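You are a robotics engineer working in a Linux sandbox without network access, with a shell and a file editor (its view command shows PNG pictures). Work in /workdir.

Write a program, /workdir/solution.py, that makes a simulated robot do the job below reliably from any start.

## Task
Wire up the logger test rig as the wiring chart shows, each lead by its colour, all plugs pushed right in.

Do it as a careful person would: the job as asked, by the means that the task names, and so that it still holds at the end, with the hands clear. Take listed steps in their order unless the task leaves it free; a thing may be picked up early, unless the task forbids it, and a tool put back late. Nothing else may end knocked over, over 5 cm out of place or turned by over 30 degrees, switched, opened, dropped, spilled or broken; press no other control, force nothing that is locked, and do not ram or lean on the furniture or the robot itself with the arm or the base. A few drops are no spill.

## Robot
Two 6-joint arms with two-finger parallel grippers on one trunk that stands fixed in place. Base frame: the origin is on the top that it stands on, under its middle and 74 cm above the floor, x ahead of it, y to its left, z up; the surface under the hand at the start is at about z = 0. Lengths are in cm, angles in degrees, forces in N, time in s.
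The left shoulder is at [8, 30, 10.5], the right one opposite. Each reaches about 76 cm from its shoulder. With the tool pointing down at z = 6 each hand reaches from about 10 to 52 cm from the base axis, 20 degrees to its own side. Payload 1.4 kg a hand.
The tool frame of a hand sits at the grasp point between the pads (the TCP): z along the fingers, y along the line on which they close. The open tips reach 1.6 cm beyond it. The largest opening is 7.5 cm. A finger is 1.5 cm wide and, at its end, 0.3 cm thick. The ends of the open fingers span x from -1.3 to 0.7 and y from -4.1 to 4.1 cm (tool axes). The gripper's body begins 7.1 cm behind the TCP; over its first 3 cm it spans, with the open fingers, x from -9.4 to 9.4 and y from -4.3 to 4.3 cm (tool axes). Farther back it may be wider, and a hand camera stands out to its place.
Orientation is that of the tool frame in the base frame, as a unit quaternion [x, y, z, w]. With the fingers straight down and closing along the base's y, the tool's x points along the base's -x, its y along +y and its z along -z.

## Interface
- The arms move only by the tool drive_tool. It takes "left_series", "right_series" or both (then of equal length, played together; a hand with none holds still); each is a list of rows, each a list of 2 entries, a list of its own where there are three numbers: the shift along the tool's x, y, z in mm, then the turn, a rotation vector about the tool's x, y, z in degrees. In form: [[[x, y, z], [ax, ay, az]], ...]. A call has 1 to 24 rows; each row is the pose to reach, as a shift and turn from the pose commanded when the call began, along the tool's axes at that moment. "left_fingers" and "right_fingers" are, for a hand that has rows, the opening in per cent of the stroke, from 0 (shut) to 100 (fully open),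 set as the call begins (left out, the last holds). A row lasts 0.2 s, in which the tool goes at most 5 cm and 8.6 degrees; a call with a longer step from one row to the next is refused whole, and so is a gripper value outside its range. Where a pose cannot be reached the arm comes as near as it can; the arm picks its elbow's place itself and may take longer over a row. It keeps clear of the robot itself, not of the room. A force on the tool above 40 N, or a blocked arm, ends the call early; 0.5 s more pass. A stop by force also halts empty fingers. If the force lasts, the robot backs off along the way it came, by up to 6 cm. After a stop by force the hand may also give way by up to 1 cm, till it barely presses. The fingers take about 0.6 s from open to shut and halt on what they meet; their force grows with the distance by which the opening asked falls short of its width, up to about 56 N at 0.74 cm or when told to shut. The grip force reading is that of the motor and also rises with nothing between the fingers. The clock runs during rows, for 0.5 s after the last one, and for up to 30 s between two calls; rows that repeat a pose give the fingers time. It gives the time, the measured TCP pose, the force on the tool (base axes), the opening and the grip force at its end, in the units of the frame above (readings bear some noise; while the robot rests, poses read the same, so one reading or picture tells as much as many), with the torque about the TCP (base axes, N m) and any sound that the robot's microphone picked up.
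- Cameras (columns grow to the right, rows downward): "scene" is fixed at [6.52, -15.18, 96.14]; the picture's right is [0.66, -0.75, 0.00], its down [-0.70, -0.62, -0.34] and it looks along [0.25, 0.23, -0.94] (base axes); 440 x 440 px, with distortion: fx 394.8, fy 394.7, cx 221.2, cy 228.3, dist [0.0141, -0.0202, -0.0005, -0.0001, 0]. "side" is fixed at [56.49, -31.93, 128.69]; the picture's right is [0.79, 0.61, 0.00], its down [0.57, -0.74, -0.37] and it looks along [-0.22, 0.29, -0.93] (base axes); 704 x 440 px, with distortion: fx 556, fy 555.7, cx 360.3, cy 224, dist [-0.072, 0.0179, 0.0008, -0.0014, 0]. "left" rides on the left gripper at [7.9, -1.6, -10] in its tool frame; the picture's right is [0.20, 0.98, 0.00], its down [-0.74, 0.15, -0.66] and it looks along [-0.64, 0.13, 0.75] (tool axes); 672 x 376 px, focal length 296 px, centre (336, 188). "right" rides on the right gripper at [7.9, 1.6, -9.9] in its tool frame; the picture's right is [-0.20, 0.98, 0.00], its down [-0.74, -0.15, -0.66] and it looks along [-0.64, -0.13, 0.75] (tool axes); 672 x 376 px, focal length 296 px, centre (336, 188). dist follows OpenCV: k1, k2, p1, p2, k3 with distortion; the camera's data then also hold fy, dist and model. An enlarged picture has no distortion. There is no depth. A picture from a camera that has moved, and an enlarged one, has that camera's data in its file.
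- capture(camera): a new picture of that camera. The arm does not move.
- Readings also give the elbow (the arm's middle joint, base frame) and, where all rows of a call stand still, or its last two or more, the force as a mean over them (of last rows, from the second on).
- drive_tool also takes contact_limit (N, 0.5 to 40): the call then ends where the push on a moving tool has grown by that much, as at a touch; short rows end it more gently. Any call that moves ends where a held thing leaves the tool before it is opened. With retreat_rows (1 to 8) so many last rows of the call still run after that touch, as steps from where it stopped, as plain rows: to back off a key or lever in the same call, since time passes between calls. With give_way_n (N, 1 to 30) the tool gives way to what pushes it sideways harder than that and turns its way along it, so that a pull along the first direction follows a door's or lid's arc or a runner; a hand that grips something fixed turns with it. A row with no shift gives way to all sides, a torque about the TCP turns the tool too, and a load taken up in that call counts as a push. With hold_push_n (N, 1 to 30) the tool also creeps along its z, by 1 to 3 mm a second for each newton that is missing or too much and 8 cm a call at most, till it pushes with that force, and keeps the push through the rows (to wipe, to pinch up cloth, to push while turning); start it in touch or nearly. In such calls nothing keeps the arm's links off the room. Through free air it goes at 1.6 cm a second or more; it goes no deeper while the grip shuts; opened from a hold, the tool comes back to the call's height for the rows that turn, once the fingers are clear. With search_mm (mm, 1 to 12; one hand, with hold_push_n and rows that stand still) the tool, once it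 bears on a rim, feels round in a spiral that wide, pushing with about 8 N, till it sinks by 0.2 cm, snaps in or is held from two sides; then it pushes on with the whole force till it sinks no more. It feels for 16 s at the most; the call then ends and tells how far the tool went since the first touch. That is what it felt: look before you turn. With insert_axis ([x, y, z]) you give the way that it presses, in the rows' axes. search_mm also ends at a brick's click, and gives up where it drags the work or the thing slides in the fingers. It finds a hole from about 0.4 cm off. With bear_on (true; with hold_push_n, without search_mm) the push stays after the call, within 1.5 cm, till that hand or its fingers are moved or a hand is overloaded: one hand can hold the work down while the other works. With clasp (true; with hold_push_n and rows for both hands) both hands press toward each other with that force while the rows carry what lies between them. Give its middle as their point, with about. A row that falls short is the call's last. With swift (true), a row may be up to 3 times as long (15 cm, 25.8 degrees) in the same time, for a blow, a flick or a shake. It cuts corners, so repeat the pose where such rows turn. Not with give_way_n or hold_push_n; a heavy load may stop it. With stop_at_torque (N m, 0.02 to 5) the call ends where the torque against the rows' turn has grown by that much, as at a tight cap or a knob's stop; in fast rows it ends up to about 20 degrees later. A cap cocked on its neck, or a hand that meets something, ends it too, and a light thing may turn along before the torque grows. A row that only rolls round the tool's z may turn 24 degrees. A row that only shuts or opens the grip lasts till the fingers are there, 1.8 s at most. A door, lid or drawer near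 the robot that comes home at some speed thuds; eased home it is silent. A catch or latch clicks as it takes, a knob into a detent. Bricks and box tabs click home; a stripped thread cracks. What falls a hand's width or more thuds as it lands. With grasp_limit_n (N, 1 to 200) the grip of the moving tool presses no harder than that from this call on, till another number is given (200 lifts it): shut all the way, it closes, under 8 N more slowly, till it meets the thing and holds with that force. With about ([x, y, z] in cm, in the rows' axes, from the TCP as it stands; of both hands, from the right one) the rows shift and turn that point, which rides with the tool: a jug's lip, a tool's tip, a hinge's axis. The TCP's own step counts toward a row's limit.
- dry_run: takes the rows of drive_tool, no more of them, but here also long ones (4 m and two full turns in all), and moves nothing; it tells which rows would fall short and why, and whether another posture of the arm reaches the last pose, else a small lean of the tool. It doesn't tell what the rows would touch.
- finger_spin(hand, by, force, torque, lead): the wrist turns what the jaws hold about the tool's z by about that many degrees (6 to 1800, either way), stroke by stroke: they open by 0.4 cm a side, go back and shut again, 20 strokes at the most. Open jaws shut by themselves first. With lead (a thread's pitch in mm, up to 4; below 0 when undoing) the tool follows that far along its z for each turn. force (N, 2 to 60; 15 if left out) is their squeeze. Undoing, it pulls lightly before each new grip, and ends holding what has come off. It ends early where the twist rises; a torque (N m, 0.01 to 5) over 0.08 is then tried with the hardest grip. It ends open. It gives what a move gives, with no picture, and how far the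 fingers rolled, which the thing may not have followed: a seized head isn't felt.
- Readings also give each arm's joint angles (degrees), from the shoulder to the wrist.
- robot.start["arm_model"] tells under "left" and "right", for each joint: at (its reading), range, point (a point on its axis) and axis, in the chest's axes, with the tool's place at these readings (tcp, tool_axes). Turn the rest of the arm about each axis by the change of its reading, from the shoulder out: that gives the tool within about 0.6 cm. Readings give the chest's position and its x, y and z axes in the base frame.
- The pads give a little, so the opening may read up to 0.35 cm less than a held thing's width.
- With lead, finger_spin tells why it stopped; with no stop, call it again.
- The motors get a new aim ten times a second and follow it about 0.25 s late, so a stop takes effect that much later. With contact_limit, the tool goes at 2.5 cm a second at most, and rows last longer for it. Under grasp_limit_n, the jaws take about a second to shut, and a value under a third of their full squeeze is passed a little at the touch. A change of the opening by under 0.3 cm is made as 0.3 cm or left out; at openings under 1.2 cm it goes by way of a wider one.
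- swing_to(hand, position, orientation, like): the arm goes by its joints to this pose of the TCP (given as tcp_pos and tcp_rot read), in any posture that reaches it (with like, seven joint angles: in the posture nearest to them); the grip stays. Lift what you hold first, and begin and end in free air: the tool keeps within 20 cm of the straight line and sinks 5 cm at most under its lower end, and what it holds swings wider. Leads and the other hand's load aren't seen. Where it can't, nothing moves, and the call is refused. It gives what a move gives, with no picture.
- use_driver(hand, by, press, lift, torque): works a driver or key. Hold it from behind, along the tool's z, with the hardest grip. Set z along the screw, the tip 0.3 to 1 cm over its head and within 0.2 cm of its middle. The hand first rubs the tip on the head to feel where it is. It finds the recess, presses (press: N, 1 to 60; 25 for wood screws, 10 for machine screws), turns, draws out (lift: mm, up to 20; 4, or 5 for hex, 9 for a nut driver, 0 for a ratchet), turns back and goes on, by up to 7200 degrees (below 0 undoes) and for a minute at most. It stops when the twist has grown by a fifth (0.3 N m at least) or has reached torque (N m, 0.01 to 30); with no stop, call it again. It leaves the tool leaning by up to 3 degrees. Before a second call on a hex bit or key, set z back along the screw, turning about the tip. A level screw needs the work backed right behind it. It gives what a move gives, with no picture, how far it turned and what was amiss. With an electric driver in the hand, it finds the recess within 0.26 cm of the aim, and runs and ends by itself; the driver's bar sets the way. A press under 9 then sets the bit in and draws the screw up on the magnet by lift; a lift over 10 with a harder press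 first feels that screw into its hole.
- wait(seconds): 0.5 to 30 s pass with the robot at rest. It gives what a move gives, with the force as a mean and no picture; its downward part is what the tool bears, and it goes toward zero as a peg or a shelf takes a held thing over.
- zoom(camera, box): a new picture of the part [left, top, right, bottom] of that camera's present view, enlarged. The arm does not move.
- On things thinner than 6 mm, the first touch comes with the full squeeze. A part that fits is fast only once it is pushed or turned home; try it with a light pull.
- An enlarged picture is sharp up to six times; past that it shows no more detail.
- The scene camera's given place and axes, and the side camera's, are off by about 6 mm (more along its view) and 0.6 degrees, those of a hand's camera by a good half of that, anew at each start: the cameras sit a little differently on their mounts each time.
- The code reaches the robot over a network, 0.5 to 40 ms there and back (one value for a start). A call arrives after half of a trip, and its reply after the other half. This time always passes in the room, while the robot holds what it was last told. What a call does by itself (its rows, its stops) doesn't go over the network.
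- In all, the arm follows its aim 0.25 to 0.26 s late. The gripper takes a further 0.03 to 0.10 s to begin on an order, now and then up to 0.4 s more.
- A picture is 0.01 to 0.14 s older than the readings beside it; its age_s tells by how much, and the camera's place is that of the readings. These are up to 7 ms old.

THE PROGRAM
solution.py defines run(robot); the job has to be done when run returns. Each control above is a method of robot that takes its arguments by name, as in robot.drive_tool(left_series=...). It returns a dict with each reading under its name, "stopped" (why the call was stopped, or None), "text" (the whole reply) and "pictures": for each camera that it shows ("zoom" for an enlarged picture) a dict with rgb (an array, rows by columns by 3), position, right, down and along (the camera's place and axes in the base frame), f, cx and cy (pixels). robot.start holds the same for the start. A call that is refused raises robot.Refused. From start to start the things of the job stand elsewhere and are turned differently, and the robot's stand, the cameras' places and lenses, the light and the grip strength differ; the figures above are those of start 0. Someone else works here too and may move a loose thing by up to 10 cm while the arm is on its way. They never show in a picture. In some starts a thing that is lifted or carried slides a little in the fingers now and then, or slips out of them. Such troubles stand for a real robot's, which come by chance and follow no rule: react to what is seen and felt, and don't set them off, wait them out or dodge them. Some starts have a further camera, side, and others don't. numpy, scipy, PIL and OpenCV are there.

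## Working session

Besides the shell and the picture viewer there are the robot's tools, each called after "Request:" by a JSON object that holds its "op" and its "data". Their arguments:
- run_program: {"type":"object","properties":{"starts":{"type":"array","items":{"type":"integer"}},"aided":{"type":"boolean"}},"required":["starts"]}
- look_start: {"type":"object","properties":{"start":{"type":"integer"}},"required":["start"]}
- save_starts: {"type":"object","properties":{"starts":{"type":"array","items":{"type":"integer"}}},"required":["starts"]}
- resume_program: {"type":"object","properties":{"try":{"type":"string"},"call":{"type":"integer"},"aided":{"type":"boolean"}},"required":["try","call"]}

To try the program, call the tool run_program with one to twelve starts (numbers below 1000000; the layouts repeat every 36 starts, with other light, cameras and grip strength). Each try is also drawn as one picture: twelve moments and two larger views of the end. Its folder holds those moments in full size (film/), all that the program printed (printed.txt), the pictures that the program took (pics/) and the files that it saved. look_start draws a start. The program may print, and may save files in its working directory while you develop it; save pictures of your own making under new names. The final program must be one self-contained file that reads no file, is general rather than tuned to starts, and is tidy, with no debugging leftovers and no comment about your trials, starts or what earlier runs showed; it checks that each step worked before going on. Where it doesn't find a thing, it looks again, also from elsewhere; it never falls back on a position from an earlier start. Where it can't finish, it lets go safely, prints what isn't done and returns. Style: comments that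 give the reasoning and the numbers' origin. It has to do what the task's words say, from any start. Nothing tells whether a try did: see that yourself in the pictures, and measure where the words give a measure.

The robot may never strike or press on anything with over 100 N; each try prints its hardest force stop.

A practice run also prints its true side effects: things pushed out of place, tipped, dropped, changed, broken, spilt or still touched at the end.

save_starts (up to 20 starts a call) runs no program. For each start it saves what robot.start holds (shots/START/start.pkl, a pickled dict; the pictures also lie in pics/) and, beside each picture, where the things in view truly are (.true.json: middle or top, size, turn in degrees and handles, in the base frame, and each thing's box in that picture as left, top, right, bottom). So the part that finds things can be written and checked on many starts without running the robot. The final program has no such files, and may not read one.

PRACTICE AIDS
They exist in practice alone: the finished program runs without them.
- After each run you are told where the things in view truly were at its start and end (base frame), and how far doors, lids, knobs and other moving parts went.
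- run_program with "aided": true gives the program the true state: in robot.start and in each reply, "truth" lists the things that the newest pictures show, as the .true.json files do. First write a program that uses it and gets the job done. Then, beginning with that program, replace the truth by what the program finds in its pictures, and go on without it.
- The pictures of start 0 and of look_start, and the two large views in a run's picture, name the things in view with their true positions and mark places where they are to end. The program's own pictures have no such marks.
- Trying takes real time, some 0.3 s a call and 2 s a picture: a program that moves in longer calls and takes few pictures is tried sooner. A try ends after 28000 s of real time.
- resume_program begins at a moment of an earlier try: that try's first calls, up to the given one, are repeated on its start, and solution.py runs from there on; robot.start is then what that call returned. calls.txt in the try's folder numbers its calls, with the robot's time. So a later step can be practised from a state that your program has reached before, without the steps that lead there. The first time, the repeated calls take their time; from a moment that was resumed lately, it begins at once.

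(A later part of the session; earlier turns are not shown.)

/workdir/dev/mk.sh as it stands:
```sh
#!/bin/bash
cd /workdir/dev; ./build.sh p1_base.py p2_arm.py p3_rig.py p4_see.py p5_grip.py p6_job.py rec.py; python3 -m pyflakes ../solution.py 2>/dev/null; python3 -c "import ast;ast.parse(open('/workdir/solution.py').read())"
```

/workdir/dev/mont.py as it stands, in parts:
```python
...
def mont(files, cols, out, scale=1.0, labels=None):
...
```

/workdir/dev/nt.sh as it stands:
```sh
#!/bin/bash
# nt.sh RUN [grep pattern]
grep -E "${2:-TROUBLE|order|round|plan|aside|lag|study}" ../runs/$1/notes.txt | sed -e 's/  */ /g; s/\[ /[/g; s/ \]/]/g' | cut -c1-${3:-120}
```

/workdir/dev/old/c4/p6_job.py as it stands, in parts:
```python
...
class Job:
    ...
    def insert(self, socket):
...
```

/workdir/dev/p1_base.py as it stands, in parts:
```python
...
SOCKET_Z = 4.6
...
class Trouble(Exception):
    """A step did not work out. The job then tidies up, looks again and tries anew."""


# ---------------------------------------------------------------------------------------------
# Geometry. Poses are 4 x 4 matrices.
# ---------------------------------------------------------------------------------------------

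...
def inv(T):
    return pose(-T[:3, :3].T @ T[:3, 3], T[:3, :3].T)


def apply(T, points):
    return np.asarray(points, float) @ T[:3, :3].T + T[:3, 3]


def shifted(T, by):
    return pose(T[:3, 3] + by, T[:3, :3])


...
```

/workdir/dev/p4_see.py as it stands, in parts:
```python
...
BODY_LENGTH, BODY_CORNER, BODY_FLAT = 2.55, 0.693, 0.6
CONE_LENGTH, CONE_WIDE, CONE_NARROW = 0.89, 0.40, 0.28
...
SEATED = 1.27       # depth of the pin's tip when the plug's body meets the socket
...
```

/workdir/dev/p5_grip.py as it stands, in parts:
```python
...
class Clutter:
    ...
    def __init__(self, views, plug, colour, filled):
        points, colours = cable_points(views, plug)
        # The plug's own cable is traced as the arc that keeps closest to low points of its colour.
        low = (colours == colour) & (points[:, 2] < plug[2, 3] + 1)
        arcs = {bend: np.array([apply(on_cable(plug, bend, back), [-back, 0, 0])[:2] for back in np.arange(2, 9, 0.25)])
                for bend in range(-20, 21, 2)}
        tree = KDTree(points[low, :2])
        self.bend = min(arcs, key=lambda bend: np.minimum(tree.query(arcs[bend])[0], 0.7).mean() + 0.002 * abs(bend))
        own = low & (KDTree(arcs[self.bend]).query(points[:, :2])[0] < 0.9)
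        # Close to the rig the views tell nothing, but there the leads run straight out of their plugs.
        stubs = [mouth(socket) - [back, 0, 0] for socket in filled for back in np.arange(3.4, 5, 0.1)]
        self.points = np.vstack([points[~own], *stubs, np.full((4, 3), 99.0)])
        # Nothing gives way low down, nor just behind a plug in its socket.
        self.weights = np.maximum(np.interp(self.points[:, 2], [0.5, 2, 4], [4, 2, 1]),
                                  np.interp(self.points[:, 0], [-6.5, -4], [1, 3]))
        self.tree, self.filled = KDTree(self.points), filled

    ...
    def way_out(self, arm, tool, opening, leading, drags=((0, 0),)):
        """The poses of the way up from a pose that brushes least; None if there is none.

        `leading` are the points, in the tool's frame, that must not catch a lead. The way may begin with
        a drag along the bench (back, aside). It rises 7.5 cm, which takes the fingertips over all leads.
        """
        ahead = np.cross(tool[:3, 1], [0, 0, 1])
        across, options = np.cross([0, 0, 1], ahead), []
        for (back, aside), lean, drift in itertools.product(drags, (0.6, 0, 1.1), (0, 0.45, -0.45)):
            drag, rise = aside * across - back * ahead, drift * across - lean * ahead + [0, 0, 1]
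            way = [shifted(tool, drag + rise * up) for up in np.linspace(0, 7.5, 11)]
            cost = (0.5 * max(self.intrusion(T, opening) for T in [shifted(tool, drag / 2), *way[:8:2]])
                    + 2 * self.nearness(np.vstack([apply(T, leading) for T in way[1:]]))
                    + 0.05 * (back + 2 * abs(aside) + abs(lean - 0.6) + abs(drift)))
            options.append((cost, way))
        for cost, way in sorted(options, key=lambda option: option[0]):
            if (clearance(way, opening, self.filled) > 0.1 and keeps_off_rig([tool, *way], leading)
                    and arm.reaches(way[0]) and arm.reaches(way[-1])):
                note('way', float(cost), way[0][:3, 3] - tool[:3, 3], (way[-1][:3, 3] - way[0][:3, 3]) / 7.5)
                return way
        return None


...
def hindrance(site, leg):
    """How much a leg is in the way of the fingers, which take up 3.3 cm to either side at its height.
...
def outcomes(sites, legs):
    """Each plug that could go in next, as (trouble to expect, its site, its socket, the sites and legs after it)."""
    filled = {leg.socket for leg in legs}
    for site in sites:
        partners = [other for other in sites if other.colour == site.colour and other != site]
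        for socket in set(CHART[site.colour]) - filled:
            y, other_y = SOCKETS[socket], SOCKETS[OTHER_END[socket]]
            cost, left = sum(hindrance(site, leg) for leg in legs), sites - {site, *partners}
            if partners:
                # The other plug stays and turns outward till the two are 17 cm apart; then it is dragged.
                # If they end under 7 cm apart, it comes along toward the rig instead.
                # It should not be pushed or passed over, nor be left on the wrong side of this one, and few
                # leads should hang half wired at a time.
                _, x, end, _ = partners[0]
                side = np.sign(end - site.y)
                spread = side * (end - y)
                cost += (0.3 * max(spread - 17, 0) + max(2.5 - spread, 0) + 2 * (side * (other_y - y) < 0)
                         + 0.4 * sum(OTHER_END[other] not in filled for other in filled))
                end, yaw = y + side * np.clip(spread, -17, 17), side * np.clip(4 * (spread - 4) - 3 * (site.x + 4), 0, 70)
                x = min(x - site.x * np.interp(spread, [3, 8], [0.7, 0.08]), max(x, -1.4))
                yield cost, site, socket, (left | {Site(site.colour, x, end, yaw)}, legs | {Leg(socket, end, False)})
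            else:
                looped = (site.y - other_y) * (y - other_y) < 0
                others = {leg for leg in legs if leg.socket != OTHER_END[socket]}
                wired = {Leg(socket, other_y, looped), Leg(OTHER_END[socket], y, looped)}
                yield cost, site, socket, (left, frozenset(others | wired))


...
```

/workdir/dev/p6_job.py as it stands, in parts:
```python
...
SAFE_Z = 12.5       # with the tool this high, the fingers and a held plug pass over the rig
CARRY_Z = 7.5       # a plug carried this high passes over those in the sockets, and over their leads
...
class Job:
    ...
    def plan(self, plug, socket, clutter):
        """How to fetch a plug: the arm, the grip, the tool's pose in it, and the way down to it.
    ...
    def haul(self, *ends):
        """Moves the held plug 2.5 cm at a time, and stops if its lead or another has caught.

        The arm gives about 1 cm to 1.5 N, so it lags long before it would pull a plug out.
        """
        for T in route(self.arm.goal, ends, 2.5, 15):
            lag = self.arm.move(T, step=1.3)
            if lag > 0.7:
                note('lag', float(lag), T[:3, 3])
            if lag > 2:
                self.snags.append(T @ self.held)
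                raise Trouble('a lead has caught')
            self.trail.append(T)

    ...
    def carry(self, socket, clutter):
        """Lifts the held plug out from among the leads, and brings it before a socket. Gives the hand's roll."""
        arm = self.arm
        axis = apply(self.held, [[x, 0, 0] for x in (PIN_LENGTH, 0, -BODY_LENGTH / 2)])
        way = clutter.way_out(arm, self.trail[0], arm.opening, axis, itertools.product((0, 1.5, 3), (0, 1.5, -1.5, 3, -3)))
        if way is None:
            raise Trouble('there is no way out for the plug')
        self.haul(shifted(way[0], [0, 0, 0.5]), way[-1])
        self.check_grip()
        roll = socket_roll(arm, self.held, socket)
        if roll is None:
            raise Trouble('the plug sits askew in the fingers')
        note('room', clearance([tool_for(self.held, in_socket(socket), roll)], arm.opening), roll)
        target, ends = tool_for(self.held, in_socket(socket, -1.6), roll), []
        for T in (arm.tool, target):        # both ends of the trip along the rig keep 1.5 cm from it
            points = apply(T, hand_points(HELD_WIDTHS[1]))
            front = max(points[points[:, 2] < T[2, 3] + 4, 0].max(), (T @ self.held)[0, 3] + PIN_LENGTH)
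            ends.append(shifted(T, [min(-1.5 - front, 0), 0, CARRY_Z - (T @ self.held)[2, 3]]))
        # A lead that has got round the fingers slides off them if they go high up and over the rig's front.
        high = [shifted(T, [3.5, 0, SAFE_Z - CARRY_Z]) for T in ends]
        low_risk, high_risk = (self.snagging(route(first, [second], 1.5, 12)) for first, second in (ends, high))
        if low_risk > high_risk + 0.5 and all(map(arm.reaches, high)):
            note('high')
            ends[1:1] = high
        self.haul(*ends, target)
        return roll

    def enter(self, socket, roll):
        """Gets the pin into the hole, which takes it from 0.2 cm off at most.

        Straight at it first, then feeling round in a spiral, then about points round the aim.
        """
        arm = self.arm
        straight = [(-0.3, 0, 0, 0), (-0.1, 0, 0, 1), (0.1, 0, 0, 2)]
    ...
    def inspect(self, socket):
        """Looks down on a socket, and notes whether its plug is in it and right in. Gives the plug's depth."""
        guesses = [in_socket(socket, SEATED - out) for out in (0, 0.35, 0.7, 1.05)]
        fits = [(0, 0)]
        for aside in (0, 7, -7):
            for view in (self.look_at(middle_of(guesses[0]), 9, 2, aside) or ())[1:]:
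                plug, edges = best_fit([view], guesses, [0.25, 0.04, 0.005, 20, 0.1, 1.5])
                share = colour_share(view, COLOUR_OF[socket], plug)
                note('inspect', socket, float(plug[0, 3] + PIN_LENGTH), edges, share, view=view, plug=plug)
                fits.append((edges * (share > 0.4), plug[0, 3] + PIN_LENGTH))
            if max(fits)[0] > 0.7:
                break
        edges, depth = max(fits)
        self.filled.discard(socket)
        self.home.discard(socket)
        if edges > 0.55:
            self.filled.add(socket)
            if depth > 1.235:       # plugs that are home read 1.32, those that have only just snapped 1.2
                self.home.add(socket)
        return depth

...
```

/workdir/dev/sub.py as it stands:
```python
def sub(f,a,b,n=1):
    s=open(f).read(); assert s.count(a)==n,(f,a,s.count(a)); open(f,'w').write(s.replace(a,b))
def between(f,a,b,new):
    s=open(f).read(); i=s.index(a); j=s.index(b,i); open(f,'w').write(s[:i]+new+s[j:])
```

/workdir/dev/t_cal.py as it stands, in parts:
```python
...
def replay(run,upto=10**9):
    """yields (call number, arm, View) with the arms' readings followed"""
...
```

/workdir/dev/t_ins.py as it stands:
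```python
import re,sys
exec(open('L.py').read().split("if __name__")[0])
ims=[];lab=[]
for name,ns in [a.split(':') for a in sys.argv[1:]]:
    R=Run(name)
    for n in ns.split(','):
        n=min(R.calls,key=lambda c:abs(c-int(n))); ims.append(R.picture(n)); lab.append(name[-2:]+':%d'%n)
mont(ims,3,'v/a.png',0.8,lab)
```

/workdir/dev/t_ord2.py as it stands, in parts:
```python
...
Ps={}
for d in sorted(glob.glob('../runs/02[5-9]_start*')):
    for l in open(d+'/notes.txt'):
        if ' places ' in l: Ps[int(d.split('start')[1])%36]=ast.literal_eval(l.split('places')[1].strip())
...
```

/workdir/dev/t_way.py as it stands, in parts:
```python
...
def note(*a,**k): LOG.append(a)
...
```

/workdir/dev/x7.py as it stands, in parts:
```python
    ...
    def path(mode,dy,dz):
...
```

View /workdir/dev/v/a.png

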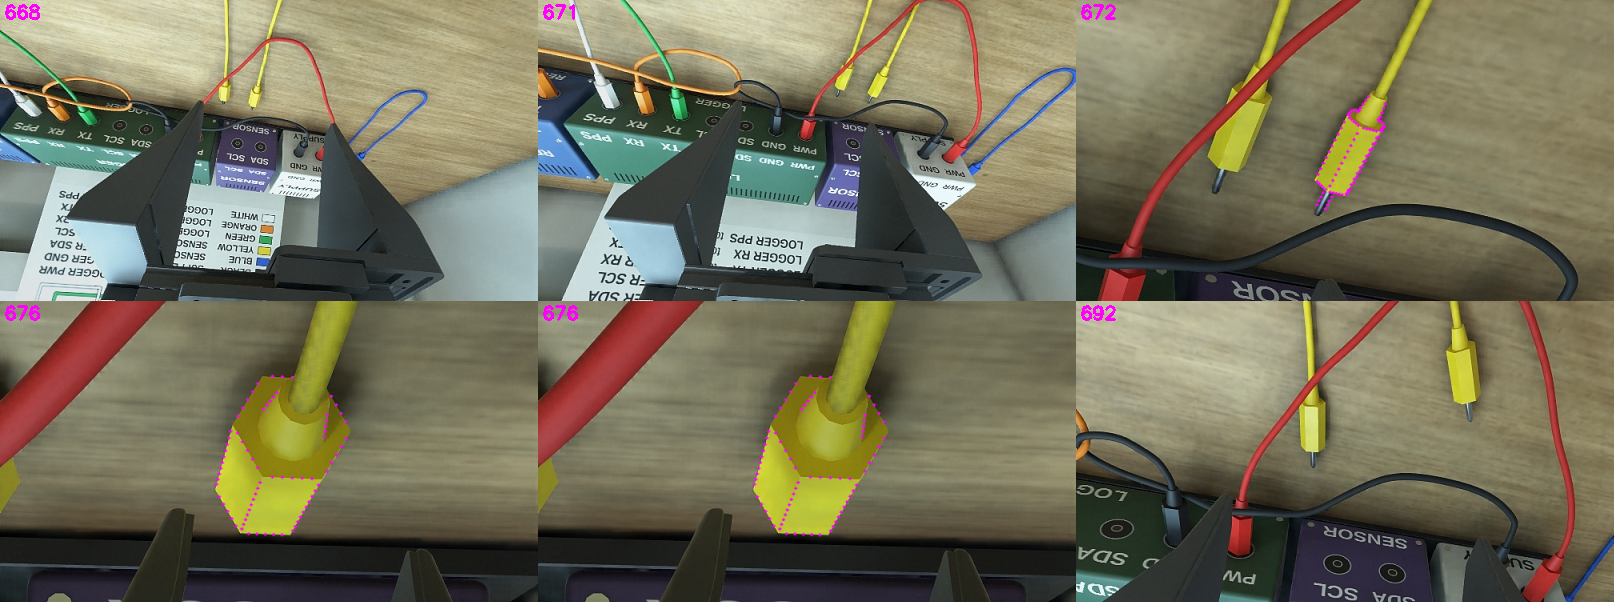

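```bash
cd /workdir/dev; python3 - <<'E'
import pickle,glob,re
D=pickle.load(open('../runs/030_start53/log.pkl','rb'))
for i in (686,687): print(i,D['log'][i-1][1]); print(D['log'][i-1][2]['text'][:900]); print()
D=pickle.load(open('../runs/028_start17/log.pkl','rb'))
print(D['log'][774][2]['text'][:700])
E
for d in ../runs/02[5-9]_start* ../runs/030_start*; do grep -H -E "TROUBLE.*(left the tool|slipped|force on)" $d/notes.txt | sed -e 's/..\/runs\///; s/\/notes.txt//' | cut -c1-110; done
```

```text
686 {'left_series': [[[1.5423025385235078, 0.6468341136072908, -10.5925495377973], [0.02475117176780859, 0.11694768774165676, -0.014046714907826755]], [[3.195282661296126, 1.3006565647190627, -21.38107751122737], [0.03522438001866024, 0.24399405833464613, -0.04014489027860932]], [[3.195382885855871, 1.3006541764174173, -21.380986162006366], [0.03520057673880598, 0.24401483186044998, -0.04012164836903402]]]}
time_s: 721.9
left_tcp_pos: [24.18, 14.64, 8.35]
left_tcp_rot: [0.029, 0.93, 0.043, 0.363]
left_force: [1.2, -0.2, -1.9]
left_ft_torque: [-0.03, 0.01, -0.03]
left_width: 1.2
left_gripper_force: 56.8
left_joint angles: [58.8, -22.3, 0.0, 136.6, 43.5, 127.7, 47.6]
left_elbow: [1.79, 36.91, 34.91]
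right_tcp_pos: [27.57, -36.41, 17.54]
right_tcp_rot: [0.014, 0.995, -0.007, 0.1]
right_force: [-0.4, 0.3, -0.7]
right_ft_torque: [-0.04, -0.01, -0.01]
right_width: 2.32
right_gripper_force: 0.0
right_joint angles: [-15.4, -10.2, 0.0, 101.4, 77.4, 87.9, -13.7]
right_elbow: [3.41, -29.3, 36.51]
left joints allow a turn about the tool's z of: [180.0, -70.0]
chest position: [0.0, 0.01, 10.49]
chest axes: [[1.0, 0.0, 0.0], [0.0, 1.0, 0.0], [0.0, 0.0, 1.0]]

687 {'left_series': [[[2.2929088520961116, 0.7798530003337589, -10.782225157133354], [-0.001552213593553649, 0.25594317685732315, 0.09710860569616661]], [[3.998577961673746, 1.490355448644607, -21.53902613939641], [-0.005848902386761816, 0.3928182498316599, 0.07568989738100747]], [[3.998679572196764, 1.4903471058402573, -21.53892701166246], [-0.005877317533179985, 0.3928387642963421, 0.07571691213969024]]]}
time_s: 723.1
left_tcp_pos: [22.92, 14.92, 9.64]
left_tcp_rot: [0.027, 0.927, 0.052, 0.371]
left_force: [-0.1, 1.0, -0.4]
left_ft_torque: [0.01, -0.01, -0.02]
left_width: 0.0
left_gripper_force: 43.7
left_joint angles: [62.7, -23.7, 0.0, 134.5, 50.2, 130.5, 52.3]
left_elbow: [2.0, 37.67, 34.69]
right_tcp_pos: [27.57, -36.41, 17.54]
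right_tcp_rot: [0.014, 0.995, -0.008, 0.1]
right_force: [0.5, 0.3, -0.1]
right_ft_torque: [0.02, -0.02, -0.02]
right_width: 2.32
right_gripper_force: 0.1
right_joint angles: [-15.4, -10.2, 0.0, 101.4, 77.4, 88.0, -13.6]
right_elbow: [3.41, -29.3, 36.51]
left joints allow a turn about the tool's z of: [190.0, -60.0]
chest position: [0.0, 0.01, 10.49]
chest axes: [[1.0, 0.0, 0.0], [0.0, 1.0, 0.0], [0.0, 0.0, 1.0]]
stops so far: 1, the hardest at 95 N
stopped in row 3 (left hand): the force on the tool passed its limit at 95 N (the readings are from after the sto

time_s: 839.8
left_tcp_pos: [29.07, 10.25, 2.52]
left_tcp_rot: [-0.196, 0.912, -0.163, 0.321]
left_force: [0.1, 0.8, 0.3]
left_mean force: [-9.04, 5.11, 15.81]
left_ft_torque: [0.02, 0.04, -0.04]
left_width: 1.81
left_gripper_force: 0.0
left_joint angles: [43.9, -14.8, 0.0, 149.8, 6.5, 109.1, 61.5]
left_elbow: [2.61, 33.31, 36.02]
right_tcp_pos: [27.25, -36.38, 17.48]
right_tcp_rot: [0.015, 0.995, -0.009, 0.097]
right_force: [0.2, 0.4, -0.8]
right_mean force: [-0.18, 0.47, -0.32]
right_ft_torque: [0.03, 0.04, -0.02]
right_width: 2.32
right_gripper_force: 0.0
right_joint angles: [-15.4, -10.6, 0.0, 101.9, 77.7, 88.3, -13.5]
right_elbow: [3.3, -29.21, 36.49]
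left joints allow a turn about the 
026_start21:808 TROUBLE blue stopped in row 3 (left hand): the held thing left the tool; the commanded pose is
026_start24:613 TROUBLE yellow stopped in row 3 (left hand): the held thing left the tool; the commanded pose 
027_start24:58 TROUBLE green stopped in row 3 (right hand): the held thing left the tool; the commanded pose i
027_start30:338 TROUBLE yellow stopped in row 3 (left hand): the held thing left the tool; the commanded pose 
028_start33:605 TROUBLE yellow stopped in row 3 (right hand): the held thing left the tool; the commanded pose
029_start52:547 TROUBLE white stopped in row 3 (right hand): the held thing left the tool; the commanded pose 
029_start58:435 TROUBLE yellow stopped in row 3 (left hand): the held thing left the tool; the commanded pose 
030_start43:875 TROUBLE green stopped in row 2 (right hand): the held thing left the tool; the commanded pose 
030_start53:687 TROUBLE yellow stopped in row 3 (left hand): the force on the tool passed its limit at 95 N (t
```

```bash
cd /workdir/dev; cat > t_slip.py <<'E'
import pickle,glob,re,sys
for d in sorted(sum((glob.glob(f'../runs/{r}_start*') for r in sys.argv[1:]),[])):
    L=open(d+'/notes.txt').read().split('\n'); plan=closed=way=None
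    D=None
    for l in L:
        if ' plan ' in l: plan=l
        if ' closed ' in l: closed=l
        if ' way ' in l: way=l
        if re.search('TROUBLE.*(left the tool|slipped|force on)',l):
            n=int(l.split()[0]); c=int(closed.split()[0])
            D=D or pickle.load(open(d+'/log.pkl','rb')); h='left' if 'left' in plan else 'right'
            print(d[8:],n,n-c,re.sub(' +',' ',plan.split('plan')[1])[:75],'|',re.sub(' +',' ',way.split('way')[1])[:5])
            print('    ',[(r[h+'_width'],r[h+'_tcp_pos'][2]) for _,_,r in D['log'][c-1:n]][-7:], D['log'][n-1][2].get('heard'))
E
python3 t_slip.py 025 026 027 028 029 030; grep -h "slip" ../runs/0{27,28,29,30}_start*/printed.txt | head; head -c 600 ../runs/030_start53/calls.txt; sed -n 687,689p ../runs/030_start53/calls.txt | cut -c1-200
```

```text
026_start21 808 3  LOGGER SDA left plugging [35. 1.8 0. 0. 2.6] 0 cost 0.00 0.00 |  0.00
     [(1.23, 2.15), (1.23, 2.42), (1.23, 4.35), (0.0, 6.04)] None
026_start24 613 2  LOGGER SCL left plugging [35. 1.8 0. 0. 2.6] 0 cost 0.00 0.00 |  0.00
     [(1.22, 0.91), (1.22, 1.07), (0.0, 3.05)] None
027_start24 58 5  LOGGER TX right plugging [35. 1.8 0. 8. 2.6] 0 cost 0.10 0.29 |  0.00
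     [(1.2, 2.47), (1.2, 2.98), (1.2, 4.71), (1.2, 6.55), (1.2, 8.27), (0.0, 10.12)] thud
027_start30 338 2  LOGGER SCL left plugging [35. 1.8 0. 16. 2.05] 0 cost 1.13 1.82 |  0.02
     [(1.07, 1.85), (1.07, 2.05), (0.0, 3.75)] None
028_start33 605 5  LOGGER SCL right plugging [35. 1.8 0. 0. 2.6] 0 cost 0.00 0.00 |  0.00
     [(1.23, 2.6), (1.23, 2.83), (1.23, 4.79), (1.23, 6.18), (1.23, 8.08), (0.0, 9.9)] None
029_start52 547 2  RECEIVER PPS right plugging [ 35. 1.8 0. -16. 2.05] 0 cost 1.29 1.85 |  0.02
     [(1.06, 2.74), (1.06, 2.96), (0.0, 4.76)] None
029_start58 435 4  SENSOR SCL left plugging [35. 2.1 0. 16. 2.05] 0 cost 2.25 2.78 |  0.80
     [(1.06, 1.95), (1.06, 2.36), (1.06, 4.03), (1.06, 5.67), (0.0, 7.6)] None
030_start43 875 6  RECEIVER RX right plugging [35. 1.8 0. 8. 2.6] 0 cost 0.10 0.14 |  0.03
1 1.1 s drive_tool
2 2.4 s swing_to
3 2.5 s capture
4 4.3 s drive_tool
5 4.4 s capture
6 6.7 s drive_tool
7 6.8 s capture
8 8.9 s drive_tool
9 8.9 s capture
10 10.5 s drive_tool
11 10.5 s capture
12 12.7 s drive_tool
13 12.7 s capture
14 14.3 s drive_tool
15 14.3 s capture
16 18.4 s drive_tool
17 19.5 s drive_tool
18 20.9 s swing_to
19 20.9 s capture
20 22.8 s drive_tool
21 22.8 s capture
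22 25.1 s drive_tool
23 25.1 s capture
24 27.3 s drive_tool
25 27.3 s capture
26 28.9 s drive_tool
27 28.9 s capture
28 31.1 s drive_tool
29 31.1 s capture
30 32.7 s drive_tool
31 32.7 s capture
32 39.5 s dri687 723.1 s drive_tool
688 724.4 s drive_tool
689 726.3 s drive_toolTraceback (most recent call last):
  File "/workdir/dev/t_slip.py", line 13, in <module>
    print('    ',[(r[h+'_width'],r[h+'_tcp_pos'][2]) for _,_,r in D['log'][c-1:n]][-7:], D['log'][n-1][2].get('heard'))
                   ~^^^^^^^^^^^^
KeyError: 'right_width'
```

```bash
cd /workdir/dev; cat > ../solution.py <<'E'
import cv2, numpy as np
def run(robot):
    def shot(name):
        cv2.imwrite(name+'.png', np.ascontiguousarray(robot.capture(camera='left')['pictures']['left']['rgb'])[...,::-1])
    shot('p0')
    r=robot.drive_tool(left_series=[[[2.2929088520961116, 0.7798530003337589, -10.782225157133354], [-0.001552213593553649, 0.25594317685732315, 0.09710860569616661]], [[3.998577961673746, 1.490355448644607, -21.53902613939641], [-0.005848902386761816, 0.3928182498316599, 0.07568989738100747]], [[3.998679572196764, 1.4903471058402573, -21.53892701166246], [-0.005877317533179985, 0.3928387642963421, 0.07571691213969024]]])
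    print(r['time_s'],r['left_width'],r['stopped'],r['text'].split('chest axes')[1][60:])
    shot('p1')
E
```

```text
(no output)
```

Request:
{"op": "resume_program", "data": {"try": "runs/030_start53", "call": 686, "aided": true}}

```text
start 53: the program ran to its end; ended at 723 s after 3 calls; force stops 0; side effects: yellow patch lead a is still touched; picture: runs/031_start53/film.png
truly, at the start (base frame, cm): red patch lead middle [19.0, 18.0, 0.3]; red patch plug middle [28.7, 22.8, 0.6], turned -71.0 degrees; red patch plug middle [29.0, 19.3, 0.6], turned -73.0 degrees; black patch lead middle [20.9, 1.3, 0.3]; black patch plug middle [29.9, 6.8, 0.6], turned -65.0 degrees; black patch plug middle [30.6, 4.1, 0.6], turned -63.0 degrees; blue patch lead middle [34.8, 34.9, 0.3]; blue patch plug middle [45.1, 36.9, 0.6], turned -90.0 degrees; blue patch plug middle [45.1, 32.9, 0.6], turned -90.0 degrees; yellow patch lead middle [23.9, 13.4, 0.4]; yellow patch plug middle [34.1, 15.4, 0.6], turned -90.0 degrees; yellow patch plug middle [34.1, 11.4, 0.6], turned -90.0 degrees; green patch lead middle [23.9, -28.6, 0.3]; green patch plug middle [32.4, -22.4, 0.6], turned -65.0 degrees; green patch plug middle [34.1, -26.1, 0.6], turned -65.0 degrees; orange patch lead middle [23.8, -3.4, 0.3]
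truly, at the end (base frame, cm): red patch lead middle [29.7, 16.8, 6.6]; red patch plug middle [38.4, 26.7, 4.6], turned -85.0 degrees; red patch plug middle [38.9, 8.5, 4.6], turned -92.0 degrees; black patch lead middle [35.5, 10.6, 4.3]; black patch plug middle [39.0, 5.0, 4.6], turned -87.0 degrees; black patch plug middle [38.5, 23.4, 4.6], turned -88.0 degrees; blue patch lead middle [34.8, 34.9, 0.3]; blue patch plug middle [45.1, 36.9, 0.6], turned -90.0 degrees; blue patch plug middle [45.1, 32.9, 0.6], turned -90.0 degrees; yellow patch lead middle [21.1, 10.6, 2.3]; yellow patch plug middle [26.2, 15.3, 9.0], turned -87.0 degrees; yellow patch plug middle [33.8, 11.4, 0.6], turned -81.0 degrees; green patch lead middle [30.3, -14.6, 3.0]; green patch plug middle [39.3, -5.2, 4.6], turned -88.0 degrees; green patch plug middle [39.8, -21.2, 4.6], turned -88.0 degrees; orange patch lead middle [35.4, -7.1, 4.3]
723.0 1.2 None
```

```bash
cd /workdir/dev; ./mk.sh; ls ../runs/031_start53; python3 -c "
from mont import mont; import cv2
mont([cv2.imread('../runs/031_start53/p%d.png'%i) for i in (0,1)],2,'v/a.png',1.1,[0,1])"
```

```text
calls.txt
film
film.png
p0.png
p1.png
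pics
printed.txt
solution.py
```

View /workdir/dev/v/a.png

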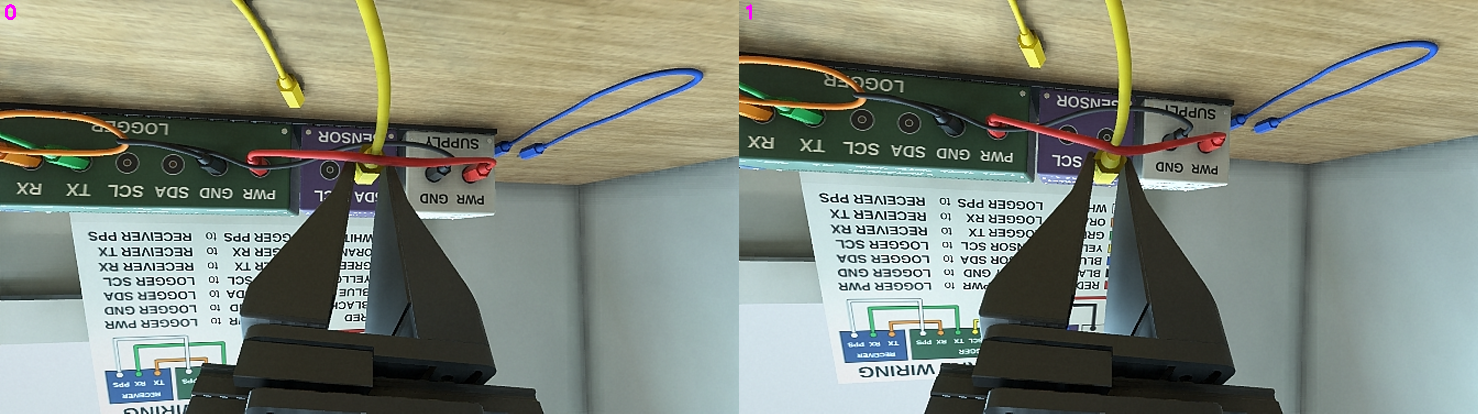

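```bash
cd /workdir/dev; cat > ../solution.py <<'E'
import cv2, numpy as np
def run(robot):
    def shot(name):
        cv2.imwrite(name+'.png', np.ascontiguousarray(robot.capture(camera='left')['pictures']['left']['rgb'])[...,::-1])
    for k in range(3):
        r=robot.drive_tool(left_series=[[[2.2929088520961116, 0.7798530003337589, -10.782225157133354], [-0.001552213593553649, 0.25594317685732315, 0.09710860569616661]], [[3.998577961673746, 1.490355448644607, -21.53902613939641], [-0.005848902386761816, 0.3928182498316599, 0.07568989738100747]], [[3.998679572196764, 1.4903471058402573, -21.53892701166246], [-0.005877317533179985, 0.3928387642963421, 0.07571691213969024]]])
        print(r['time_s'],r['left_tcp_pos'],r['left_force'],r['left_width'],r['stopped'])
        shot('p%d'%k)
        if r['stopped']: break
E
```

```text
(no output)
```

Request:
{"op": "resume_program", "data": {"try": "runs/030_start53", "call": 686, "aided": true}}

```text
start 53: the program ran to its end; ended at 725 s after 6 calls; force stops 0; side effects: yellow patch lead a is still touched; picture: runs/032_start53/film.png
truly, at the start (base frame, cm): red patch lead middle [19.0, 18.0, 0.3]; red patch plug middle [28.7, 22.8, 0.6], turned -71.0 degrees; red patch plug middle [29.0, 19.3, 0.6], turned -73.0 degrees; black patch lead middle [20.9, 1.3, 0.3]; black patch plug middle [29.9, 6.8, 0.6], turned -65.0 degrees; black patch plug middle [30.6, 4.1, 0.6], turned -63.0 degrees; blue patch lead middle [34.8, 34.9, 0.3]; blue patch plug middle [45.1, 36.9, 0.6], turned -90.0 degrees; blue patch plug middle [45.1, 32.9, 0.6], turned -90.0 degrees; yellow patch lead middle [23.9, 13.4, 0.4]; yellow patch plug middle [34.1, 15.4, 0.6], turned -90.0 degrees; yellow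 patch plug middle [34.1, 11.4, 0.6], turned -90.0 degrees; green patch lead middle [23.9, -28.6, 0.3]; green patch plug middle [32.4, -22.4, 0.6], turned -65.0 degrees; green patch plug middle [34.1, -26.1, 0.6], turned -65.0 degrees; orange patch lead middle [23.8, -3.4, 0.3]
truly, at the end (base frame, cm): red patch lead middle [29.7, 17.1, 2.7]; red patch plug middle [38.4, 26.8, 4.6], turned -88.0 degrees; red patch plug middle [38.9, 8.5, 4.6], turned -90.0 degrees; black patch lead middle [35.5, 10.6, 4.3]; black patch plug middle [39.0, 5.0, 4.6], turned -87.0 degrees; black patch plug middle [38.5, 23.4, 4.6], turned -88.0 degrees; blue patch lead middle [34.8, 34.9, 0.3]; blue patch plug middle [45.1, 36.9, 0.6], turned -90.0 degrees; blue patch plug middle [45.1, 32.9, 0.6], turned -90.0 degrees; yellow patch lead middle [19.7, 10.5, 3.1]; yellow patch plug middle [21.3, 15.8, 10.9], turned -89.0 degrees; yellow patch plug middle [33.8, 11.1, 0.7], turned -79.0 degrees; green patch lead middle [30.3, -14.6, 3.0]; green patch plug middle [39.3, -5.2, 4.6], turned -88.0 degrees; green patch plug middle [39.8, -21.2, 4.6], turned -88.0 degrees; orange patch lead middle [35.3, -7.1, 4.3]
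723.0 [23.72, 14.36, 10.19] [6.3, -0.6, -3.5] 1.2 None
724.2 [20.73, 15.03, 11.0] [0.8, 0.5, -1.1] 1.2 None
725.3 [18.9, 14.99, 12.17] [0.9, 0.0, -1.4] 1.2 None
```

```bash
cd /workdir/dev; awk '$1>715 && $1<790' ../runs/030_start53/notes.txt | grep -E "find|plan|way|lag|closed" | sed -e 's/  */ /g' | cut -c1-120; cat > replay.py <<'E'


# ---- development only: the first N calls are answered from a log
def run(robot):
    import pickle, traceback
    D=pickle.load(open('/workdir/runs/%s/log.pkl'%RUN,'rb'))
    class Fake:
        start,Refused,n=D['start'],robot.Refused,0
        def __getattr__(s,name):
            def call(**kw):
                Fake.n+=1
                if Fake.n>N:
                    if Fake.n==N+1: hook()
                    if Fake.n>N+MORE: raise SystemError('enough')
                    return getattr(robot,name)(**kw)
                nm,k,r=D['log'][Fake.n-1]
                assert nm==name,('mismatch',Fake.n,nm,name)
                if isinstance(r,str): raise robot.Refused(r)
                return dict(r,pictures={c:dict(p,rgb=cv2.imdecode(p['rgb'],1)) for c,p in r['pictures'].items()})
            return call
    _run2(Fake())
E
cat > mkr.sh <<'E'
#!/bin/bash
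# mkr.sh RUN N MORE 'hook code'
cd /workdir/dev; ./mk.sh; printf '\n_run2=run\nRUN,N,MORE="%s",%s,%s\ndef hook():\n    %s\n' "$1" "$2" "$3" "${4:-pass}" >> ../solution.py; cat replay.py >> ../solution.py
E
chmod +x mkr.sh
```

```text
740 find yellow [(1.52, [-8.3, 23.3]), (0.88, [-1.9, 15.5])]
743 find yellow [(1.54, [-8.3, 23.3]), (0.85, [-2.0, 15.5])]
755 way 0.00 [0. 0. 0.] [-0.53 -0.27 1. ]
755 plan LOGGER SCL left plugging [35. 1.8 0. -8. 2.05] 6 cost 1.25 1.94
763 closed 1.20 [-0. -0.05 0.02] 0
763 way 0.01 [0. 0. 0.] [-0.53 -0.27 1. ]
778 lag 1.43 [-6.84 3.97 8.77]
779 lag 2.54 [-5.93 1.9 8.77]
786 find yellow [(1.38, [-8.2, 23.4]), (1.04, [-11.4, 21.4]), (0.92, [-2.1, 15.5])]
```

```bash
cd /workdir/dev; ./mkr.sh 030_start53 763 70 'Job.snagging=lambda self,tools: 1.0*(tools[0][2,3]<11); m=Arm.move; Arm.move=lambda s,*a,**k: (m(s,*a,**k), s.opening<1.4 and s.opening>.9 and k.get("step")==1.3 and View(s.robot.capture(camera=s.name)["pictures"][s.name],s))[0]'
```

```text
(no output)
```

Request:
{"op": "resume_program", "data": {"try": "runs/030_start53", "call": 763, "aided": true}}

```text
start 53: the program ran to its end; ended at 882 s after 70 calls; force stops 1, the hardest at 95 N; side effects: none; picture: runs/033_start53/film.png
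truly, at the start (base frame, cm): red patch lead middle [19.0, 18.0, 0.3]; red patch plug middle [28.7, 22.8, 0.6], turned -71.0 degrees; red patch plug middle [29.0, 19.3, 0.6], turned -73.0 degrees; black patch lead middle [20.9, 1.3, 0.3]; black patch plug middle [29.9, 6.8, 0.6], turned -65.0 degrees; black patch plug middle [30.6, 4.1, 0.6], turned -63.0 degrees; blue patch lead middle [34.8, 34.9, 0.3]; blue patch plug middle [45.1, 36.9, 0.6], turned -90.0 degrees; blue patch plug middle [45.1, 32.9, 0.6], turned -90.0 degrees; yellow patch lead middle [23.9, 13.4, 0.4]; yellow patch plug middle [34.1, 15.4, 0.6], turned -90.0 degrees; yellow patch plug middle [34.1, 11.4, 0.6], turned -90.0 degrees; green patch lead middle [23.9, -28.6, 0.3]; green patch plug middle [32.4, -22.4, 0.6], turned -65.0 degrees; green patch plug middle [34.1, -26.1, 0.6], turned -65.0 degrees; orange patch lead middle [23.8, -3.4, 0.3]
truly, at the end (base frame, cm): red patch lead middle [30.4, 14.9, 4.3]; red patch plug middle [38.4, 26.8, 4.6], turned -88.0 degrees; red patch plug middle [38.9, 8.4, 4.6], turned -88.0 degrees; black patch lead middle [35.5, 10.5, 4.2]; black patch plug middle [39.0, 5.0, 4.6], turned -87.0 degrees; black patch plug middle [38.5, 23.4, 4.6], turned -88.0 degrees; blue patch lead middle [34.8, 34.9, 0.3]; blue patch plug middle [45.1, 36.9, 0.6], turned -90.0 degrees; blue patch plug middle [45.1, 32.9, 0.6], turned -90.0 degrees; yellow patch lead middle [31.1, 6.5, 3.3]; yellow patch plug middle [38.8, 14.2, 4.6], turned -88.0 degrees; green patch lead middle [30.3, -14.5, 2.9]; green patch plug middle [39.3, -5.2, 4.6], turned -88.0 degrees; green patch plug middle [39.8, -21.2, 4.6], turned -88.0 degrees; orange patch lead middle [35.3, -7.1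, 4.2]; orange patch plug middle [39.7, -17.7, 4.6], turned -90.0 degrees
x(pairs, list(itertools.islice(filter(None, seen), 4)), key=len)
                       ~~~~^^^^^^^^^^^^^^^^^^^^^^^^^^^^^^^^^^^^^^^^^
  File "solution.py", line 1441, in <genexpr>
    seen = (self.look_at(middle_of(guess), 20, back, aside * arm.side, 15, [arm])
            ~~~~~~~~~~~~^^^^^^^^^^^^^^^^^^^^^^^^^^^^^^^^^^^^^^^^^^^^^^^^^^^^^^^^^
  File "solution.py", line 1365, in look_at
    whole, enlarged = arm.look(), arm.zoom(np.array(point), width)
                      ~~~~~~~~^^
  File "solution.py", line 334, in look
    view = View(self.robot.capture(camera=self.name)['pictures'][self.name], self)
                ~~~~~~~~~~~~~~~~~~^^^^^^^^^^^^^^^^^^
  File "solution.py", line 1826, in call
    r = getattr(s._r, name)(**kw)
  File "solution.py", line 1868, in call
    if Fake.n>N+MORE: raise SystemError('enough')
                      ^^^^^^^^^^^^^^^^^^^^^^^^^^^
SystemError: enough
```

```bash
cd /workdir/dev; ./mk.sh; awk '$1>762' ../runs/033_start53/notes.txt | sed -e 's/  */ /g' | cut -c1-120 | head -24; python3 L.py 033_start53 5 0.48 764:812 2:22
```

```text
763 closed 1.20 [-0. -0.05 0.02] 0
763 way 0.01 [0. 0. 0.] [-0.53 -0.27 1. ]
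773 grip 0.72 [-0.03 0.18 0.01 8.11 4.55 0.02]
773 room 0.43 0
773 high
793 lag 0.72 [-5.15 8.09 13.77]
813 grip 0.85 [-0.01 -0.01 0.01 0.58 -0.09 0.01]
817 tap LOGGER SCL [0.36 0.09 0.06] [ 0.05 0.17 0.31 0.15 0.03 -0. ]
818 in 0.87 [0.19 0.11]
819 push (9, 11, 14, 14, 10, 8) [1.16 0.22 0.11] 
820 push (9, 13, 16, 16, 12, 8) [1.54 0.21 0.13] snap 
821 push (11, 14, 14, 10, 8) [1.52 0.19 0.12] 
822 push (6, 3, 1, 0) [1.39 0.14 0.07] 
828 inspect LOGGER SCL 1.32 0.83 0.88
832 find blue [(1.55, [6.8, 34.4]), (1.52, [6.9, 38.4])]
833 memory 469 cpu 60.63
```

View /workdir/dev/v/a.png

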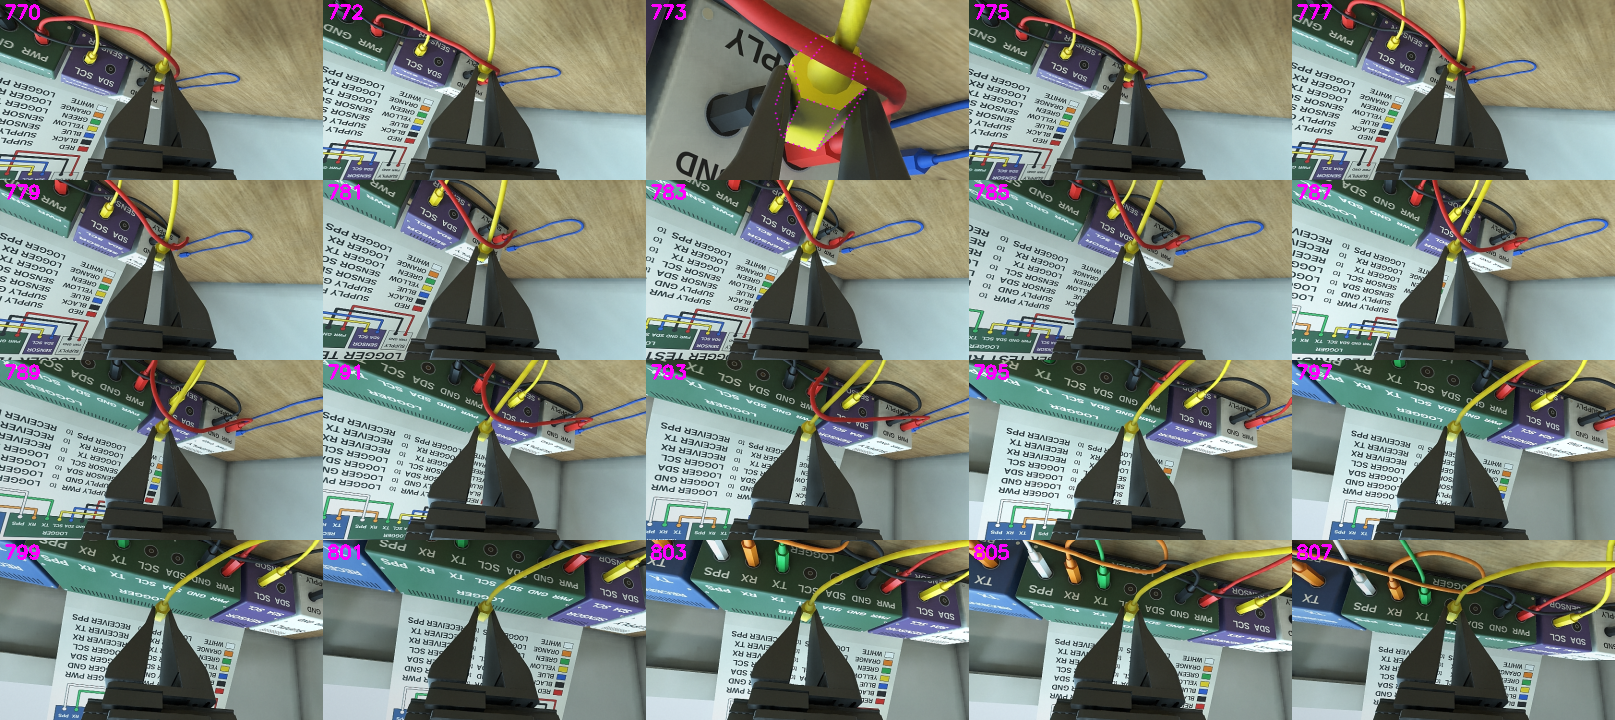

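```bash
cd /workdir/dev; cat > /tmp/ed.py <<'E'
import sys; sys.path.insert(0,'/workdir/dev')
from sub import *
f='p6_job.py'
between(f,"        # A lead that has got round the fingers","        return roll\n",'''        try:
            self.haul(*ends, target)
        except Caught:      # a lead that has got round the fingers slides off them high over the rig's front
            high = [shifted(T, [3.5, 0, SAFE_Z - CARRY_Z]) for T in ends]
            note('high', all(map(arm.reaches, high)))
            if not all(map(arm.reaches, high)):
                raise
            self.haul(ends[0], *high, ends[1], target)
''')
sub(f,"raise Trouble('a lead has caught')","raise Caught('a lead has caught')")
sub('p1_base.py','''looks again and tries anew."""
''','''looks again and tries anew."""


class Caught(Trouble):
    """A lead holds the hand back."""
''')
f='p5_grip.py'
sub(f,"""        # Close to the rig the views tell nothing,""","""        x, y, _ = apply(inv(plug), points).T
        self.covered = np.sum((x < -BODY_LENGTH) & (np.abs(y) < 1) & (points[:, 2] > 0.5) & (colours != colour)) > 3
        # Close to the rig the views tell nothing,""")
sub(f,"""            options.append((cost, way))
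""","""            if self.covered and opening:        # the lead across the plug's cable is lifted too, and is taut at 11 cm
                cost += 0.4 * max(np.hypot(way[-1][0, 3] + BODY_LENGTH + CONE_LENGTH, way[-1][2, 3] - SOCKET_Z) - 11, 0)
            options.append((cost, way))
""")
sub(f,"note('way', float(cost),","note('way', self.covered, float(cost),")
sub(f,"""            cost, left = sum(hindrance(site, leg) for leg in legs), sites - {site, *partners}
""","""            cost, left = sum(hindrance(site, leg) for leg in legs), sites - {site, *partners}
            cost += cost ** 2 / 8       # one plug that is shut in is worse than several that are hard to get
""")
E
python3 /tmp/ed.py && ./mk.sh && echo ok; python3 t_ins.py 2>&1 | head -3; ./nt.sh 030_start43 "inspect|round|push" 100 | awk '$1>1060' | head -40
```

```text
ok
Traceback (most recent call last):
  File "/workdir/dev/t_ins.py", line 8, in <module>
    mont(ims,3,'v/a.png',0.8,lab)
1061 inspect SUPPLY PWR 1.33 0.78 1.00
1064 inspect SUPPLY GND 1.27 0.78 0.97
1067 inspect SENSOR SDA 1.31 0.80 1.00
1070 inspect SENSOR SCL 1.30 0.77 1.00
1073 inspect LOGGER PWR 1.33 0.78 1.00
1076 inspect LOGGER GND 1.23 0.78 0.99
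1079 inspect LOGGER SDA 1.26 0.85 1.00
1082 inspect LOGGER SCL 1.29 0.80 1.00
1085 inspect LOGGER TX 1.32 0.79 1.00
1088 inspect LOGGER RX 1.27 0.74 1.00
1091 inspect LOGGER PPS 1.29 0.83 1.00
1095 inspect RECEIVER TX 1.35 0.85 1.00
1098 inspect RECEIVER RX 1.37 0.82 1.00
1101 inspect RECEIVER PPS 1.36 0.77 0.94
1101 round 13
1105 inspect LOGGER GND 1.32 0.77 0.96
1108 inspect SUPPLY PWR 1.23 0.82 1.00
1111 inspect SUPPLY GND 1.30 0.78 0.97
1114 inspect SENSOR SDA 1.28 0.81 1.00
1117 inspect SENSOR SCL 1.30 0.77 1.00
1120 inspect LOGGER PWR 1.31 0.77 1.00
1123 inspect LOGGER GND 1.32 0.78 0.97
1126 inspect LOGGER SDA 1.31 0.82 1.00
1129 inspect LOGGER SCL 1.29 0.80 1.00
1132 inspect LOGGER TX 1.30 0.82 1.00
1135 inspect LOGGER RX 1.29 0.73 1.00
1138 inspect LOGGER PPS 1.29 0.83 1.00
1142 inspect RECEIVER TX 1.35 0.82 0.99
1145 inspect RECEIVER RX 1.36 0.79 1.00
1148 inspect RECEIVER PPS 1.37 0.77 0.94
1148 round 13
1152 inspect SUPPLY PWR 1.25 0.81 1.00
1155 inspect SUPPLY PWR 1.33 0.78 1.00
1158 inspect SUPPLY GND 1.29 0.77 0.98
1161 inspect SENSOR SDA 1.31 0.80 1.00
1164 inspect SENSOR SCL 1.34 0.75 1.00
1167 inspect LOGGER PWR 1.31 0.79 1.00
1170 inspect LOGGER GND 1.30 0.79 0.98
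1173 inspect LOGGER SDA 1.34 0.82 1.00
1176 inspect LOGGER SCL 1.30 0.82 1.00
```

```bash
cd /workdir/dev; cat > /tmp/ed.py <<'E'
import sys; sys.path.insert(0,'/workdir/dev')
from sub import *
f='p6_job.py'
sub(f,"""            if max(fits)[0] > 0.7:
                break
        edges, depth = max(fits)
""","""            edges = max(fits)[0]
            depth = np.mean([seen for agreement, seen in fits if agreement > edges - 0.1])
            if edges > 0.7 and depth > SEATED:      # one view is good to 0.04; in doubt, more are taken
                break
""")
E
python3 /tmp/ed.py && ./mk.sh && echo ok
```

```text
ok
```

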